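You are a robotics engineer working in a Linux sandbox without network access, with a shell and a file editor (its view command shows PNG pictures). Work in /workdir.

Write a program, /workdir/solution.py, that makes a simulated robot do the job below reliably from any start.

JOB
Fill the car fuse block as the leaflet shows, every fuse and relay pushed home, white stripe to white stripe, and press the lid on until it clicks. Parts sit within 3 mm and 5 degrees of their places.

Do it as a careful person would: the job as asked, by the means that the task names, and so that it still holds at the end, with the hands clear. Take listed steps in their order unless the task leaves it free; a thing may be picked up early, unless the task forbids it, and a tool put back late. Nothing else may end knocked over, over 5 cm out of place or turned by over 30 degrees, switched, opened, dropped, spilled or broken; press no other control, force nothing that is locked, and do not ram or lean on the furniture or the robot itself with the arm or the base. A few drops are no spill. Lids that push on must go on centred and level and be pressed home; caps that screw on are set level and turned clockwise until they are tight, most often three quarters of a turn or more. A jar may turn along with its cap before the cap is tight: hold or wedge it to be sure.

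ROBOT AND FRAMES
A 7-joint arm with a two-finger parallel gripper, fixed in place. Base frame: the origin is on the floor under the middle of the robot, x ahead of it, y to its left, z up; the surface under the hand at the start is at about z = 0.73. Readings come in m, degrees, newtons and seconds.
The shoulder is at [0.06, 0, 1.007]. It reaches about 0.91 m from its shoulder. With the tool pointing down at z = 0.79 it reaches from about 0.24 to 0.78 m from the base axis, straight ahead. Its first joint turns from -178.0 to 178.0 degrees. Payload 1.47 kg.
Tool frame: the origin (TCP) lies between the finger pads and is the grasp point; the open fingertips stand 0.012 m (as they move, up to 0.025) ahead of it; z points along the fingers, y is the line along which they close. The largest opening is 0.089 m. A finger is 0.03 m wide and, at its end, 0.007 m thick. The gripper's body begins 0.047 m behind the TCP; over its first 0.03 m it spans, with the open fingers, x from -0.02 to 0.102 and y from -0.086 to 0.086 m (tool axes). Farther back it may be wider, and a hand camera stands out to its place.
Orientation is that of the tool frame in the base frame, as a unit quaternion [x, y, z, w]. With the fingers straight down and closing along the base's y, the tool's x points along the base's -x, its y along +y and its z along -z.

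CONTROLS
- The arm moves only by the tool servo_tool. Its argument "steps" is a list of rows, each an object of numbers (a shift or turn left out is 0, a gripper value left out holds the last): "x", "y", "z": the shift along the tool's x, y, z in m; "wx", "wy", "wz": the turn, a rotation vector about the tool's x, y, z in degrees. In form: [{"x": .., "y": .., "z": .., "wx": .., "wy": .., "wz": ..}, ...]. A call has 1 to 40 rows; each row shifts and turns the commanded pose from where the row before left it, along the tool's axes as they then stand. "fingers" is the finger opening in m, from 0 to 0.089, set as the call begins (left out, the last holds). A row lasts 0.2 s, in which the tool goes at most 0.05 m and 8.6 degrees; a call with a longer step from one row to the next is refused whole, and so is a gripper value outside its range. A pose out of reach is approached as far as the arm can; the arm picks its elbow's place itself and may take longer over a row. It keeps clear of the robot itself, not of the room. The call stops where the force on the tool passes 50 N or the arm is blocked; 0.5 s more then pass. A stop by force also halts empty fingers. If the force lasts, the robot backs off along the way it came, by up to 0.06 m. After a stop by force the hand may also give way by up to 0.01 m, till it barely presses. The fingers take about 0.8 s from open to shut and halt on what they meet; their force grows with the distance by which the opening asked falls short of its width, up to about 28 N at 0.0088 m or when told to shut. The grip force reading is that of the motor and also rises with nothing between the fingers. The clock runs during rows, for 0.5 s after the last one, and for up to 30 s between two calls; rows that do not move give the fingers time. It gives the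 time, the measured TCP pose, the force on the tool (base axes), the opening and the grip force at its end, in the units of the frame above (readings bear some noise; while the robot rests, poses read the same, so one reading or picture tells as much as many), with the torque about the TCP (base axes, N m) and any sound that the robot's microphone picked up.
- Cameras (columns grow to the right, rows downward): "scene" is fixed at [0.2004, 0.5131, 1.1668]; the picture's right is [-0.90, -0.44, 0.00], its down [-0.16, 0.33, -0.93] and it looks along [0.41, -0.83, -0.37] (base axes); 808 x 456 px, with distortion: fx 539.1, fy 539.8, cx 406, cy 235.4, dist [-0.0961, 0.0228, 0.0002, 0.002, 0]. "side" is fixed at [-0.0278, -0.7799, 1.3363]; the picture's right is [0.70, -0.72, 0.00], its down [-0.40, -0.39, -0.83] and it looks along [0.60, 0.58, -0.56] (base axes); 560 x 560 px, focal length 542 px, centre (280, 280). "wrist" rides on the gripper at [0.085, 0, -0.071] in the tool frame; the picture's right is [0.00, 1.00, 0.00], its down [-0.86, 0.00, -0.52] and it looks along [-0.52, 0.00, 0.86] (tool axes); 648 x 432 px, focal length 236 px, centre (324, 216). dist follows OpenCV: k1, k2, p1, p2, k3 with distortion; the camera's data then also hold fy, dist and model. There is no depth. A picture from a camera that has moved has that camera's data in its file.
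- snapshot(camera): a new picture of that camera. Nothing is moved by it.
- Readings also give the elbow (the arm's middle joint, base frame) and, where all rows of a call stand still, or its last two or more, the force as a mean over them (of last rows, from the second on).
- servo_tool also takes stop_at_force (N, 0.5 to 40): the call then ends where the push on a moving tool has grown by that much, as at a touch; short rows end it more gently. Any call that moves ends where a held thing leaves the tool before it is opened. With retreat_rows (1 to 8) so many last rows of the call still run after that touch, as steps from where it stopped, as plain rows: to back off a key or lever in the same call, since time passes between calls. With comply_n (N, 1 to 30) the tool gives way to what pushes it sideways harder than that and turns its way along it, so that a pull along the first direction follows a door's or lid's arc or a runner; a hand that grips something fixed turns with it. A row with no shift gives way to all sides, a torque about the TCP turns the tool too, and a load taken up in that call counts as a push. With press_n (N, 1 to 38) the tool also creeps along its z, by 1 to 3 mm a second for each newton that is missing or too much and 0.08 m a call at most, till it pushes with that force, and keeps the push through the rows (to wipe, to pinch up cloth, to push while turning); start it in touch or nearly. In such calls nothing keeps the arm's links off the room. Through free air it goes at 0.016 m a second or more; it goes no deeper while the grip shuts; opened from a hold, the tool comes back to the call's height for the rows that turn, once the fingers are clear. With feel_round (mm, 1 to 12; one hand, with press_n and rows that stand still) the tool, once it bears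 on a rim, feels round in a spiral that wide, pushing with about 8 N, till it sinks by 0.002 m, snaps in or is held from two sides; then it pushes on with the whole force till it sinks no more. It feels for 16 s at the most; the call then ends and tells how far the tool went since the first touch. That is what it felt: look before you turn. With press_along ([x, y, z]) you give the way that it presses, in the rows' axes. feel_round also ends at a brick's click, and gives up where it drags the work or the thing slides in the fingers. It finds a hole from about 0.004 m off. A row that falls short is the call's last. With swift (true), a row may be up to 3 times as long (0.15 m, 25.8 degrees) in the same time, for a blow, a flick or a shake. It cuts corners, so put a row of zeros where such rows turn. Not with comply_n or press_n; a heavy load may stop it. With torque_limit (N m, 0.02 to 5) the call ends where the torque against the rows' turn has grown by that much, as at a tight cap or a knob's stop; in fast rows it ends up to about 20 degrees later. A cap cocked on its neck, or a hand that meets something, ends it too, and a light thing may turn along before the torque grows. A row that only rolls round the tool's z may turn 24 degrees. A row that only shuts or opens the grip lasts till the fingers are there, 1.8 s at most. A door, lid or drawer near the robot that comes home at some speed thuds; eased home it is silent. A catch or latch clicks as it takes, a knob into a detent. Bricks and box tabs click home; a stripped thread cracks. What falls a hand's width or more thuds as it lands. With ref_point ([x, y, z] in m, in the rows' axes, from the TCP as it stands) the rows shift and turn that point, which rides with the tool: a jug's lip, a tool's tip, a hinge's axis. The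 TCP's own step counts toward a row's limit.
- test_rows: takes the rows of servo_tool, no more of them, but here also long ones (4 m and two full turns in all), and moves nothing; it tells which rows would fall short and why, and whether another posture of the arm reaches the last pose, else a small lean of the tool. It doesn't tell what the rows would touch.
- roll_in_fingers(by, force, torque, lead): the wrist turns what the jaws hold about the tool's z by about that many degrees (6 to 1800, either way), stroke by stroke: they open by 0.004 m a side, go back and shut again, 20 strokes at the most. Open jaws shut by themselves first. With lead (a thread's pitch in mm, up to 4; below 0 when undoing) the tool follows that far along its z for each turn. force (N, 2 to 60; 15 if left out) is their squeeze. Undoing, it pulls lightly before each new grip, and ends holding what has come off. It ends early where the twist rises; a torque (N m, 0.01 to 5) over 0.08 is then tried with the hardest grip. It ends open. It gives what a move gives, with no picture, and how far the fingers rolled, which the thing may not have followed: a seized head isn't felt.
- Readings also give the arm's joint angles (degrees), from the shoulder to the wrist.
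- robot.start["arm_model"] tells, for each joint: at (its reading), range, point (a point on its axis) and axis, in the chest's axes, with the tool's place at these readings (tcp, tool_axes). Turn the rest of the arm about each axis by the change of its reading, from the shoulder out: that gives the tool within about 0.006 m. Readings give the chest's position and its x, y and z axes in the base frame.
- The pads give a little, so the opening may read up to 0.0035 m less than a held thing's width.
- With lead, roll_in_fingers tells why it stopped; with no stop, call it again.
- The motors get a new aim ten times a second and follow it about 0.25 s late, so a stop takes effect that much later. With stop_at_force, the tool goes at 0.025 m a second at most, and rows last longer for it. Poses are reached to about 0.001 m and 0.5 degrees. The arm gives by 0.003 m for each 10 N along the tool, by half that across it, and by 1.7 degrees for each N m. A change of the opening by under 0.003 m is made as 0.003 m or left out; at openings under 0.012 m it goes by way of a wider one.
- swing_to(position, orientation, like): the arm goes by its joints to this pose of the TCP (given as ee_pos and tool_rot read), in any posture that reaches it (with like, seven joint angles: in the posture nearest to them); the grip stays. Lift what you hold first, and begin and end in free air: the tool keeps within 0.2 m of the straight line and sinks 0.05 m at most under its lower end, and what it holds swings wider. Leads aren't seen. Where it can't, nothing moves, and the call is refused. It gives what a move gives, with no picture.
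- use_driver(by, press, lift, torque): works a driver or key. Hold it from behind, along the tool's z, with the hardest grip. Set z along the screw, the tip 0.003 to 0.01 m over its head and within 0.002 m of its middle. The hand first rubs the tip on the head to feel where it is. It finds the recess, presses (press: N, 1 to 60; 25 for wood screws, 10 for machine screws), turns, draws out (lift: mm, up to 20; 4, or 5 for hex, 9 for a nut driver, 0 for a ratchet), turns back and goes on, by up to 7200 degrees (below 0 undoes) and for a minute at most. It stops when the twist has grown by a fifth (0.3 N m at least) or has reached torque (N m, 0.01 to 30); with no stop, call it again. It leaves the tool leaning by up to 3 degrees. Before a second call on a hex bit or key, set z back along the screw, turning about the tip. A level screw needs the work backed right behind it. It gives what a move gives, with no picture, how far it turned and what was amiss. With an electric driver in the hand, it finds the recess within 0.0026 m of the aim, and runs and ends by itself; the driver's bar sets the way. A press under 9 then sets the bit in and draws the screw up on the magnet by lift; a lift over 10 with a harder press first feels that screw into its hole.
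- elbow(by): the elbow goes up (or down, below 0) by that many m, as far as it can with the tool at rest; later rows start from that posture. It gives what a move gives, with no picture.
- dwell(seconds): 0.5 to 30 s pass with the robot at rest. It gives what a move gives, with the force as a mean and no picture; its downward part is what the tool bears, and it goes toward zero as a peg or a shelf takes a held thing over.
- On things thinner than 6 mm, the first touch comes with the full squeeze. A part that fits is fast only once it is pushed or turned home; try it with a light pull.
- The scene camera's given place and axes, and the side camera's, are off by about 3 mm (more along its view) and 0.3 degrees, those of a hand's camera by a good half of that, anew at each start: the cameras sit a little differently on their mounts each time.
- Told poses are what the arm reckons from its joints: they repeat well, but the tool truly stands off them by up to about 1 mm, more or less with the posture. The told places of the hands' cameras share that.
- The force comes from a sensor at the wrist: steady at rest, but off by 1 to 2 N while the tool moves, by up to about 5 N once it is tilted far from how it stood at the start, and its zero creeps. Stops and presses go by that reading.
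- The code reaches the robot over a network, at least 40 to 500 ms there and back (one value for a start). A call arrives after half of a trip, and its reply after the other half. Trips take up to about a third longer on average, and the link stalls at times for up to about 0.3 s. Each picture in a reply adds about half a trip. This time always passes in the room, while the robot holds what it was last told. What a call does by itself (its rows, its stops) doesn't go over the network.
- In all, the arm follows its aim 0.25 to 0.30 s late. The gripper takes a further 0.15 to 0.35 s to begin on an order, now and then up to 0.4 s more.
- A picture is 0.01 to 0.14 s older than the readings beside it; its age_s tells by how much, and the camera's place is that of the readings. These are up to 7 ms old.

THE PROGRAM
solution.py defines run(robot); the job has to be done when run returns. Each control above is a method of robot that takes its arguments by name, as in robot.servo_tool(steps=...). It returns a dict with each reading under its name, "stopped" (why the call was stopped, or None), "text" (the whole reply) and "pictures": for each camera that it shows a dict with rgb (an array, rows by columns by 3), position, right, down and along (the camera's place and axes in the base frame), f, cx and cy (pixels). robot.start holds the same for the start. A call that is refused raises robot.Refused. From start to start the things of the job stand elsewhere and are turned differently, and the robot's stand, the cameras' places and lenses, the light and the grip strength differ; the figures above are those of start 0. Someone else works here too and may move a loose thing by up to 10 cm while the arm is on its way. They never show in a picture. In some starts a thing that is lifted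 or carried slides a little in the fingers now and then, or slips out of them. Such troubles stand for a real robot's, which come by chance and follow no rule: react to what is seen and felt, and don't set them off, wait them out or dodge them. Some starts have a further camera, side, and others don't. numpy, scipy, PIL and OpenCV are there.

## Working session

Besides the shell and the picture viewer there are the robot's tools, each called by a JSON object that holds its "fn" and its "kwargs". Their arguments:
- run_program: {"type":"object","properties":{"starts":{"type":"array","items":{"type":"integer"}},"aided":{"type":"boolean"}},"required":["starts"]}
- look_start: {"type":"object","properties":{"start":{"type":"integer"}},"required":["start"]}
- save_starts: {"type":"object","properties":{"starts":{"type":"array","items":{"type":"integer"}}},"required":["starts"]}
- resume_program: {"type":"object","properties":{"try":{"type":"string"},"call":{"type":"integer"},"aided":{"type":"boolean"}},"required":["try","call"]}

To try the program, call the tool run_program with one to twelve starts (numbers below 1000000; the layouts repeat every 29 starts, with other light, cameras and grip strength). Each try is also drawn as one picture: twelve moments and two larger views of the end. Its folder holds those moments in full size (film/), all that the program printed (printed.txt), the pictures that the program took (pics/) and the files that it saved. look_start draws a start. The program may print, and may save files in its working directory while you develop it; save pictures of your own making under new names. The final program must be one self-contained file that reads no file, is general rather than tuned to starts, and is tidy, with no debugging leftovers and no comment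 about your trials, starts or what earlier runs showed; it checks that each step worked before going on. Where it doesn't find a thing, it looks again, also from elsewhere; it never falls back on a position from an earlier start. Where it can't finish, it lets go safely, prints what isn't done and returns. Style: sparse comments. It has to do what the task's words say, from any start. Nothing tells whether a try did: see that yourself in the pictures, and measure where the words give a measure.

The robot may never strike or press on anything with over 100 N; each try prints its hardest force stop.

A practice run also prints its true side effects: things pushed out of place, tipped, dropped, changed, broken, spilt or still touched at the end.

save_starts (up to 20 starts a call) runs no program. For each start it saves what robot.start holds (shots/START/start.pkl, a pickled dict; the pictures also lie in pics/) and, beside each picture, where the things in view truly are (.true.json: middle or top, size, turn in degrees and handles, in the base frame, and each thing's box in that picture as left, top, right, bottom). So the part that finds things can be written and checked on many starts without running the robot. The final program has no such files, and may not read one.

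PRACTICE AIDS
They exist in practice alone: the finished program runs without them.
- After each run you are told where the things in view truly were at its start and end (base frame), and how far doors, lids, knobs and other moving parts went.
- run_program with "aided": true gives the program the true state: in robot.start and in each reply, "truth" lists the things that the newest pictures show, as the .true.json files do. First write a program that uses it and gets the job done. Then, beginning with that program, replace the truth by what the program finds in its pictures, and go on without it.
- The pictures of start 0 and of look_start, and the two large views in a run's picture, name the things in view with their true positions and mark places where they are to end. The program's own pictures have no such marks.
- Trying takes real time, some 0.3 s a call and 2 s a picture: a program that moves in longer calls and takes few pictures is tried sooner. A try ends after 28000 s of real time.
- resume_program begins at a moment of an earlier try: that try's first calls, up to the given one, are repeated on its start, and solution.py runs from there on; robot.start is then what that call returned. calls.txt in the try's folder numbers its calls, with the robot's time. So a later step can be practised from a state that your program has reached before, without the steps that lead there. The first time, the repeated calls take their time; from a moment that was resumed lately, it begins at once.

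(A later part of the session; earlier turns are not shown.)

{"fn": "run_program", "kwargs": {"starts": [0,11], "aided": true}}

```text
start 0: the program ran to its end; ended at 2147 s after 1093 calls; force stops 0; side effects: none; picture: runs/011_start0/film.png
truly, at the start (base frame, m): car fuse block middle [0.628, -0.282, 0.75], turned -19.0 degrees; green maxi fuse middle [0.739, -0.111, 0.734], turned -134.0 degrees; red maxi fuse middle [0.605, -0.126, 0.743], turned -20.0 degrees; yellow maxi fuse middle [0.579, 0.013, 0.758], turned -151.0 degrees; orange maxi fuse middle [0.491, -0.042, 0.74], turned -31.0 degrees; yellow maxi fuse middle [0.72, 0.079, 0.734], turned -55.0 degrees; orange maxi fuse middle [0.571, 0.09, 0.734], turned 0.0 degrees; blue maxi fuse middle [0.732, -0.015, 0.737], turned 65.0 degrees; green maxi fuse middle [0.499, -0.141, 0.741], turned -17.0 degrees; grey cube relay middle [0.48, -0.091, 0.748], turned 168.0 degrees; black cube relay middle [0.677, -0.165, 0.744], turned -89.0 degrees; black cube relay middle [0.508, 0.052, 0.744], turned -113.0 degrees; purple cube relay middle [0.649, 0.073, 0.744], turned 123.0 degrees; fuse block lid middle [0.484, -0.538, 0.758], turned -15.0 degrees; fuse and relay board middle [0.607, -0.052, 0.742], turned -90.0 degrees
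truly, at the end (base frame, m): car fuse block middle [0.628, -0.282, 0.75], turned -19.0 degrees; green maxi fuse middle [0.739, -0.111, 0.734], turned -134.0 degrees; red maxi fuse middle [0.605, -0.126, 0.743], turned -20.0 degrees; yellow maxi fuse middle [0.579, 0.013, 0.758], turned -151.0 degrees; orange maxi fuse middle [0.491, -0.042, 0.74], turned -31.0 degrees; yellow maxi fuse middle [0.72, 0.079, 0.734], turned -55.0 degrees; orange maxi fuse middle [0.571, 0.09, 0.734], turned 0.0 degrees; blue maxi fuse middle [0.732, -0.015, 0.737], turned 65.0 degrees; green maxi fuse middle [0.499, -0.141, 0.741], turned -17.0 degrees; grey cube relay middle [0.297, -0.507, 0.748], turned 119.0 degrees; black cube relay middle [0.297, 0.228, 0.744], turned -27.0 degrees; black cube relay middle [0.578, 0.188, 0.748], turned 110.0 degrees; purple cube relay middle [0.699, -0.269, 0.777], turned 160.0 degrees; fuse block lid middle [0.484, -0.538, 0.758], turned -15.0 degrees
Not done: a row could not be filled.

start 11: the program ran to its end; ended at 13378 s after 6671 calls; force stops 0; side effects: fb relay0 on the floor; fb relay2 on the floor; picture: runs/011_start11/film.png
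truly, at the start (base frame, m): car fuse block middle [0.666, -0.207, 0.75], turned 178.0 degrees; green maxi fuse middle [0.636, -0.056, 0.734], turned 90.0 degrees; red maxi fuse middle [0.549, -0.059, 0.734], turned 93.0 degrees; yellow maxi fuse middle [0.665, 0.151, 0.734], turned 178.0 degrees; orange maxi fuse middle [0.487, 0.12, 0.738], turned 180.0 degrees; yellow maxi fuse middle [0.406, 0.082, 0.734], turned -8.0 degrees; orange maxi fuse middle [0.686, -0.054, 0.734], turned 70.0 degrees; blue maxi fuse middle [0.529, 0.111, 0.758], turned 61.0 degrees; green maxi fuse middle [0.72, -0.002, 0.738], turned 87.0 degrees; grey cube relay middle [0.484, 0.064, 0.748], turned 164.0 degrees; black cube relay middle [0.57, 0.173, 0.744], turned 149.0 degrees; black cube relay middle [0.691, 0.11, 0.761], turned 90.0 degrees; purple cube relay middle [0.579, 0.11, 0.761], turned 0.0 degrees; fuse block lid middle [0.504, -0.428, 0.758], turned 165.0 degrees
truly, at the end (base frame, m): car fuse block middle [0.661, -0.206, 0.75], turned 178.0 degrees; green maxi fuse middle [0.636, -0.056, 0.734], turned 90.0 degrees; red maxi fuse middle [0.549, -0.059, 0.734], turned 93.0 degrees; yellow maxi fuse middle [0.716, 0.158, 0.734], turned -150.0 degrees; orange maxi fuse middle [0.487, 0.12, 0.738], turned 180.0 degrees; yellow maxi fuse middle [0.406, 0.082, 0.734], turned -8.0 degrees; orange maxi fuse middle [0.686, -0.054, 0.734], turned 70.0 degrees; blue maxi fuse middle [0.529, 0.111, 0.758], turned 61.0 degrees; green maxi fuse middle [0.72, -0.002, 0.738], turned 87.0 degrees; grey cube relay middle [0.475, 0.134, 0.014], turned -68.0 degrees; black cube relay middle [0.681, -0.243, 0.777], turned -2.0 degrees; black cube relay middle [0.337, 1.135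, 0.014], turned -71.0 degrees; purple cube relay middle [0.31, -0.49, 0.748], turned -93.0 degrees; fuse block lid middle [0.504, -0.428, 0.758], turned 165.0 degrees
Not done: a row could not be filled.
```

```bash
cd /workdir; ls; wc -l src/*.py exp/dev.py
```

```text
data
exp
mk.sh
pics
runs
shots
solution.py
src
start0
tmp
   79 src/a_base.py
   80 src/b_kin.py
  157 src/c_shapes.py
   32 src/c_solids.py
  201 src/d_view.py
  163 src/e_find.py
  251 src/f_plan.py
  114 src/g_arm.py
  172 src/h_bench.py
  275 src/i_job.py
   59 exp/dev.py
 1583 total
```

```bash
cd /workdir; cat src/a_base.py src/g_arm.py src/i_job.py
```

```text
"""Fills the car fuse block as the leaflet shows and presses its lid on."""
import contextlib
import itertools
import re
from collections import Counter, namedtuple

import cv2
import numpy as np
from scipy import ndimage, sparse
from scipy.spatial.transform import Rotation

MM = 0.001
X, Y, Z = np.eye(3)


# ---------------------------------------------------------------- poses

def unit(v):
    v = np.asarray(v, float)
    return v / (np.linalg.norm(v, axis=-1, keepdims=True) + 1e-12)


def rot(axis, degrees):
    """Rotation matrix (or a stack of them) about a unit axis."""
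    a = np.radians(np.asarray(degrees, float))[..., None, None]
    k = np.array([[0, -axis[2], axis[1]], [axis[2], 0, -axis[0]], [-axis[1], axis[0], 0]])
    return np.eye(3) + np.sin(a) * k + (1 - np.cos(a)) * (k @ k)


def pose(p=(0, 0, 0), r=np.eye(3)):
    p, r = np.asarray(p, float), np.asarray(r, float)
    t = np.zeros(np.broadcast_shapes(p.shape[:-1], r.shape[:-2]) + (4, 4))
    t[..., :3, :3], t[..., :3, 3], t[..., 3, 3] = r, p, 1
    return t


def inv(t):
    r = np.swapaxes(t[..., :3, :3], -1, -2)
    return pose(-(r @ t[..., :3, 3:])[..., 0], r)


def apply(t, points):
    return np.asarray(points, float) @ t[:3, :3].T + t[:3, 3]


def apply_all(ts, points):
    return points @ np.swapaxes(ts[..., :3, :3], -1, -2) + ts[..., None, :3, 3]


def shifted(t, d):
    return pose(t[..., :3, 3] + d, t[..., :3, :3])


def nudged(t, d):
    """Shifts t by d[:3] and turns it in place by the rotation vector d[3:]."""
    return pose(t[:3, 3] + d[:3], cv2.Rodrigues(np.asarray(d[3:], float))[0] @ t[:3, :3])


def rotvec(r):
    return Rotation.from_matrix(r).as_rotvec()


def gap(a, b):
    """Distance and angle in degrees between two poses."""
    return np.linalg.norm(a[:3, 3] - b[:3, 3]), np.degrees(np.linalg.norm(rotvec(a[:3, :3].T @ b[:3, :3])))


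def turn_between(axis, a, b):
    """Degrees about axis that take a to b."""
    a = a - (a @ axis)[..., None] * axis
    b = b - (b @ axis)[..., None] * axis
    return np.degrees(np.arctan2(np.cross(a, b) @ axis, (a * b).sum(-1)))


def wrap(degrees):
    return (degrees + 180) % 360 - 180


DOWN = np.diag([-1.0, 1.0, -1.0])


# ---------------------------------------------------------------- moving

TRAVEL_HEIGHT = 0.095


class Snag(Exception):
    """A step did not go as planned."""


class Arm:
    """Moves the robot and keeps track of the pose it was last told to take."""

    def __init__(self, robot):
        self.robot, self.state, self.kin = robot, robot.start, Kinematics(robot.start)
        self.aim = self.tool
        self.ground = self.load = None
        self.heard = False

    @property
    def tool(self):
        return pose(self.state["ee_pos"], Rotation.from_quat(self.state["tool_rot"]).as_matrix())

    @property
    def joints(self):
        return np.array(self.state["joint angles"], float)

    @property
    def width(self):
        return self.state["grip_width"]

    @property
    def force(self):
        return np.array(self.state.get("mean force", self.state["wrist_force"]), float)

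    def move(self, *legs, still=0, **options):
        """Goes straight through (pose, length of a row) legs; tells whether it got to the end."""
        rows, at, path = [], self.aim, []
        for target, step in legs:
            path.append(np.linspace(at[:3, 3], target[:3, 3], 400))
            distance, angle = gap(at, target)
            n = int(max(1, np.ceil(distance / step), np.ceil(angle / 8)))
            turn = rotvec(at[:3, :3].T @ target[:3, :3]) / n
            for i in range(n):
                shift = (target - at)[:3, 3] @ at[:3, :3] @ Rotation.from_rotvec(i * turn).as_matrix() / n
                rows.append(dict(zip(("x", "y", "z", "wx", "wy", "wz"), np.r_[shift, np.degrees(turn)].tolist())))
            at = target
        rows += [{"x": 0.0}] * still
        for i in range(0, len(rows), 40):
            self.state = self.robot.servo_tool(steps=rows[i:i + 40], **options)
            self.heard |= bool(re.search("heard:.*(snap|click)", self.state["text"]))
            if self.state["stopped"]:
                path = np.vstack(path)
                self.aim = pose(path[np.linalg.norm(path - self.tool[:3, 3], axis=1).argmin()], at[:3, :3])
                if np.any(np.greater(gap(self.aim, self.tool), (0.005, 3))):
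                    self.aim = self.tool
                return False
        self.aim = at
        return True

    def shift(self, by, step=0.02, **options):
        return self.move((shifted(self.aim, by), step), **options)

    def fingers(self, width):
        self.move(still=1, fingers=float(min(width, 0.089)))

    def outline(self):
        points = [corners(b) for b in [*finger_boxes(self.width, FINGER), *HAND]]
        if self.load:
            points.append(apply(self.load.pose, self.load.shape.corners))
        return np.vstack(points)

    def above(self, tool):
        """The pose over this one where the hand and its load pass over everything on the table."""
        low = apply(tool, self.outline())[:, 2].min() - self.ground.z
        return shifted(tool, max(0.0, TRAVEL_HEIGHT - low) * Z)

    def rise(self, step=0.02):
        self.move((self.above(shifted(self.aim, 0.005 * Z)), step))

    def safe(self, way):
        """Whether joint moves through these postures keep the hand high and off tall things."""
        for a, b in zip(way, way[1:]):
            tools = self.kin.forward(np.linspace(a, b, 17))
            path, points = tools[:, :3, 3], apply_all(tools, self.outline())
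            if np.abs(path - np.linspace(path[0], path[-1], 17)).max() > 0.12:
                return False
            if self.ground:
                for room in (points[..., 2].min(1) - self.ground.z - 0.085, self.ground.room(points).min(1)):
                    if room.min() < min(0, room[0] - 0.005, room[-1] - 0.005):
                        return False
        return True

    def swing(self, target):
        (goal,), (cost,) = self.kin.postures(target[None], self.joints)
        if not np.isfinite(cost):
            raise Snag("a pose is out of reach")
        for lift, stops in ((0, ()), (4, (0.5,)), (10, (0.5,)), (12, (0.2, 0.8)), (22, (0, 0.5, 1)), (35, (0, 0.3, 0.7, 1))):
            way = [self.joints + s * (goal - self.joints) - lift * np.eye(7)[1] for s in stops] + [goal]
            if self.safe([self.joints] + way):
                with contextlib.suppress(self.robot.Refused):
                    for q in way:
                        self.swing_joints(target if q is goal else self.kin.forward(q), q)
                    return
        raise Snag("the arm finds no way")

    def swing_joints(self, target, posture):
        self.state = self.robot.swing_to(position=target[:3, 3].tolist(), like=posture.tolist(),
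                                         orientation=Rotation.from_matrix(target[:3, :3]).as_quat().tolist())
        self.aim = target
        if gap(target, self.tool)[0] > 0.006:
            self.aim = self.tool
            raise Snag("the arm was held up")


# ---------------------------------------------------------------- the job

TOUCH = 3
PUSHES = (16, 28, 40)
PROBES = np.array([(0, 0), (0, 1), (0, -1), (1.5, 0), (-1.5, 0), (0, 2), (0, -2), (1.5, 1), (-1.5, -1), (1.5, -1), (-1.5, 1)])


class Job:
    def __init__(self, robot):
        self.arm = Arm(robot)
        self.bench = Bench(self.arm)
        self.planner = self.grip = None
        self.closed = False

    def lower(self, tool, beyond=0.0, **options):
        """Comes down to a pose, ready to stop at a touch; gives how far above it the hand ended."""
        out = way_out(tool)
        legs = [(shifted(tool, lift * out), step) for lift, step in ((0.025, 0.02), (0.005, 0.004), (-beyond, 0.0015))]
        self.arm.move(*[leg for leg in legs[:2] if leg[0][2, 3] < self.arm.aim[2, 3]], legs[2],
                      stop_at_force=TOUCH, **options)
        return (self.arm.aim - tool)[:3, 3] @ out

    def withdraw(self):
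        out = shifted(self.arm.aim, 0.02 * way_out(self.arm.aim))
        self.arm.move((out, 0.007), (self.arm.above(out), 0.025))

    def fail(self, why):
        self.planner.shunned.append(self.arm.aim)
        self.bench.doubts.append(apply(self.arm.aim, 0.02 * Z))
        raise Snag(why)

    def approach(self, part, grip):
        """Hovers over a part, makes sure of it and its neighbours, and gives the hand's pose for the grip."""
        bench = self.bench
        self.arm.swing(self.arm.above(part.pose @ grip["hold"]))
        view = bench.look()
        if not bench.audit(view, part.middle):
            raise Snag("things have moved")
        if part.shape is not LID and (seen := bench.sight(view, part)) is not None:
            part.pose = seen
        for each in bench.loose:
            each.trusted = False
        return part.pose @ grip["hold"]

    def drag(self, move):
        arm, part = self.arm, move.part
        way = move.target @ inv(part.pose)
        tool = self.approach(part, move.grip)
        if abs(self.lower(tool, 0.006, fingers=0.0)) > 0.005:
            self.fail("the fingertips missed the part")
        arm.shift(-MM * Z)
        arm.move((way @ arm.aim, 0.003), stop_at_force=4)
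        self.planner.shunned.append(tool)
        self.bench.doubts.append(apply(way, part.middle))
        self.withdraw()

    def take(self, part, grip):
        arm, bench = self.arm, self.bench
        tool = self.approach(part, grip)
        pads = np.vstack([corners(b) for b in finger_boxes(grip["width"], FINGER[:1])])
        spare = apply(tool, pads)[:, 2].min() - part.middle[2] + 0.004
        feel = part.shape is FUSE and abs(part.pose[2, 1]) > 0.99 and spare < 0.003
        short = self.lower(tool, spare + 0.003 if feel else 0, fingers=float(grip["opening"]))
        if short > 0.003:
            self.fail("the fingers met something on the way down")
        if feel and arm.state["stopped"]:
            part.pose = shifted(part.pose, np.clip(short + spare, -0.0015, 0.0015) * Z)
        if feel or arm.state["stopped"]:
            arm.shift(max(spare if feel else 0, 0.0006) * Z, 0.002)
        arm.fingers(0)
        if abs(arm.width - grip["width"]) > 0.005 + 0.5 * (grip["opening"] - grip["width"] - 0.006):
            arm.fingers(grip["opening"])
            self.fail("the fingers did not close on the part")
        arm.load, self.grip = part.moved(inv(arm.aim) @ part.pose), grip
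        bench.doubts += [t.middle for t in bench.loose if t is not part and apart(t, [part]) < 0.0015]
        if part.shape is LID:
            self.last_lid = bench.large.pop(LID)
        else:
            bench.loose.remove(part)
        up = shifted(arm.aim, 0.018 * Z)
        arm.move((up, 0.005), (arm.above(up), 0.02))

    def check_hold(self):
        if self.arm.width < 0.004:
            self.arm.load = None
            self.bench.doubts.append(apply(self.arm.tool, 0.02 * Z))
            raise Snag("the part slipped out")

    def gauge(self):
        """Takes a picture, measures how the load sits in the fingers, and gives the picture with the load in it."""
        self.check_hold()
        load, view = self.arm.load, self.bench.look()
        tool = self.bench.tool_of(view)
        held = load.moved(tool @ load.pose)
        x, y, z = tool[:3, :3].T
        slides = np.array([np.r_[x, 0 * x], np.r_[z, 0 * z], np.r_[0 * y, y]])
        cuts = [view] if load.shape is LID else close_ups([view], held.middle, held.colour, [])
        (steady,), (score,) = fit(cuts, load.shape.edges, held.pose[None], (3, 2, 1.5, 1.5), slides, hold=3)
        starts = np.array([nudged(held.pose, np.array(d) @ slides)
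                           for d in itertools.product((0, -0.004, 0.004), (0, -0.004, 0.004, 0.008), (0, -0.2, 0.2))])
        poses, scores = fit(cuts, load.shape.edges, starts, (7, 5, 3, 2, 1.5, 1.5), slides)
        self.dbg = score, scores.max(), inv(held.pose) @ steady, inv(held.pose) @ poses[scores.argmax()]  #DEV
        held.pose = poses[scores.argmax()] if scores.max() > 1.15 * score + 0.03 else steady
        if load.shape is RELAY:
            held.pose = max(held.pose @ pose(r=rot(Z, (0, 90, 180, 270))), key=lambda t: compare(cuts, held.moved(t))[0])
        load.pose = inv(tool) @ held.pose
        return view.behind([held])

    def carry(self, move, seats):
        """Brings the load over its place and gives the move as it then stands."""
        arm, bench = self.arm, self.bench
        for _ in range(4):
            self.check_hold()
            base = self.base_of(move)
            before, hold = base.pose, arm.load.pose
            arm.swing(arm.above(move.target @ inv(hold)))
            unmoved = bench.audit(self.gauge(), move.target[:3, 3])
            if unmoved and np.all(np.less(gap(hold, arm.load.pose), (0.003, 6))):
                return move._replace(target=base.pose @ inv(before) @ move.target)
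            move = self.planner.place(arm.load, self.grip, seats(), bench.large[BOARD], bench.things())
            if not move.part:
                break
        raise Snag("there is no way to put the part in place")

    def base_of(self, move):
        return self.bench.large[FUSE_BLOCK if move.kind == "seat" else BOARD]

    def enter(self, move):
        """Feels the blades, or the lid's rim, into their place; gives the hand's pose for when they are home."""
        arm, base = self.arm, self.base_of(move)
        place = inv(base.pose) @ move.target
        depth = (BLOCK_TOP - LEDGE) * MM if arm.load.shape is LID else 0.012
        lift = (depth + 0.004) * Z
        if self.lower(shifted(move.target @ inv(arm.load.pose), lift + 0.003 * Z), still=1) > 0.004:
            self.fail("something is in the way")
        view = self.gauge()
        clear = [view.behind(self.bench.things(base))]
        seen = fit(clear, base.shape.edges, base.pose[None], (3, 2, 1.5, 1.5), LEVEL, hold=10)[0][0]
        home = arm.aim @ inv(self.bench.tool_of(view)) @ seen @ place @ inv(arm.load.pose)
        for probe in PROBES * (1.1 if move.kind == "slot" else 1.8) * MM:
            tool = shifted(home, move.target[:3, :2] @ probe)
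            arm.move((shifted(arm.aim, max(0, (tool - arm.aim)[2, 3] + lift[2]) * Z), 0.004), (shifted(tool, lift), 0.004), still=1)
            short = self.lower(tool)
            self.check_hold()
            if short < depth - 0.003:
                return tool
        self.fail("the part does not go in")

    def press(self, home):
        """Pushes straight down, harder each time, until it clicks; the last stretch makes up for the arm's give."""
        arm = self.arm
        inward = unit((arm.kin.shoulder - home[:3, 3]) * [1, 1, 0])
        for force in PUSHES:
            end = shifted(arm.aim, min(0, (home - arm.aim)[2, 3]) * Z)
            arm.move((end, 0.002), (shifted(end, (0.004 + 0.0008 * force) * (0.45 * inward - Z)), 0.0025), stop_at_force=force)
            if arm.heard:
                return True
        return False

    def release(self):
        arm = self.arm
        put = arm.load.moved(arm.aim @ arm.load.pose)
        arm.fingers(max(self.grip["opening"], arm.width + 0.006))
        arm.load = None
        self.withdraw()
        return put

    def perform(self, move, seats):
        if move.kind == "drag":
            return self.drag(move)
        arm, bench = self.arm, self.bench
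        self.take(move.part, move.grip)
        move = self.carry(move, seats)
        arm.heard = False
        if move.kind in ("rest", "stand"):
            if self.lower(move.target @ inv(arm.load.pose), 0.003) > 0.008:
                self.fail("something is in the way")
        else:
            home = self.enter(move)
            if move.kind == "seat" and not self.press(home):
                self.fail("the part does not click home")
        self.check_hold()
        put = self.release()
        if put.shape is LID:
            bench.large[LID], self.closed = put.moved(move.target), move.kind == "seat"
        elif move.kind == "seat":
            bench.seated[min(np.ndindex(3, 4), key=lambda place: gap(bench.socket(*place), move.target)[0])] = put
        else:
            bench.loose.append(put.moved(move.target))

    def choose(self, seats_for):
        """The best move for a part that is due, or else for one that is in its way."""
        bench, board = self.bench, self.bench.large[BOARD]
        due = [part for part in bench.loose if seats_for(part)]
        due.sort(key=lambda part: -part.pose[2, 2])
        best = NO_MOVE
        for part in due:
            best = cheapest([best, self.planner.plan(part, seats_for(part), board, bench.things(part))])
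            if best.cost < 2:
                break
        return best

    def recover(self):
        """Gets the hand empty and up again."""
        arm, bench = self.arm, self.bench
        self.withdraw()
        if arm.load and arm.width > 0.004:
            held = arm.load.moved(arm.aim @ arm.load.pose)
            for spot, bearing in self.planner.spots(held, bench.things(), 0.17 if held.shape is LID else 0.09):
                turn = rot(Z, bearing - arm.kin.polar(held.middle)[0]) @ held.pose[:3, :3]
                put = held.moved(pose(spot, turn))
                tool = shifted(put.pose, -arm.ground.over(put) * Z) @ inv(arm.load.pose)
                with contextlib.suppress(Snag):
                    arm.swing(arm.above(tool))
                    break
            self.lower(shifted(arm.aim, -arm.ground.over(held.moved(arm.aim @ arm.load.pose)) * Z), 0.003)
            bench.doubts.append(self.release().middle)
        arm.load = None

    def fill(self, row):
        bench, colours = self.bench, LEAFLET[row][1]

        def seats_for(part):
            return [bench.socket(row, i) for i, colour in enumerate(colours)
                    if colour == part.colour and (row, i) not in bench.seated]

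        for _ in range(40):
            wanted = {colour for i, colour in enumerate(colours) if (row, i) not in bench.seated}
            if not wanted:
                return
            try:
                while bench.doubts:
                    bench.recount(bench.doubts[-1])
                bench.search(wanted)
                move = self.choose(seats_for)
                if not move.part:
                    break
                self.perform(move, lambda: seats_for(move.part))
            except Snag:
                self.recover()
        raise Snag("a row could not be filled")

    def close(self):
        bench = self.bench

        def seats():
            return [shifted(bench.large[FUSE_BLOCK].pose, LEDGE * MM * Z)]

        for _ in range(3):
            try:
                lid = bench.large.setdefault(LID, getattr(self, "last_lid", None))
                bench.locate(lid)
                self.perform(self.planner.plan(lid, seats(), None, bench.things(lid)), seats)
                if self.closed:
                    return
            except Snag:
                self.recover()
        raise Snag("the lid is not on")

    def run(self):
        self.bench.survey()
        self.planner = Planner(self.arm.kin, self.arm.ground)
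        for row in range(len(LEAFLET)):
            self.fill(row)
        self.close()


def run(robot):
    job = Job(robot)
    try:
        job.run()
    except Snag as snag:
        print(f"Not done: {snag}.")
```

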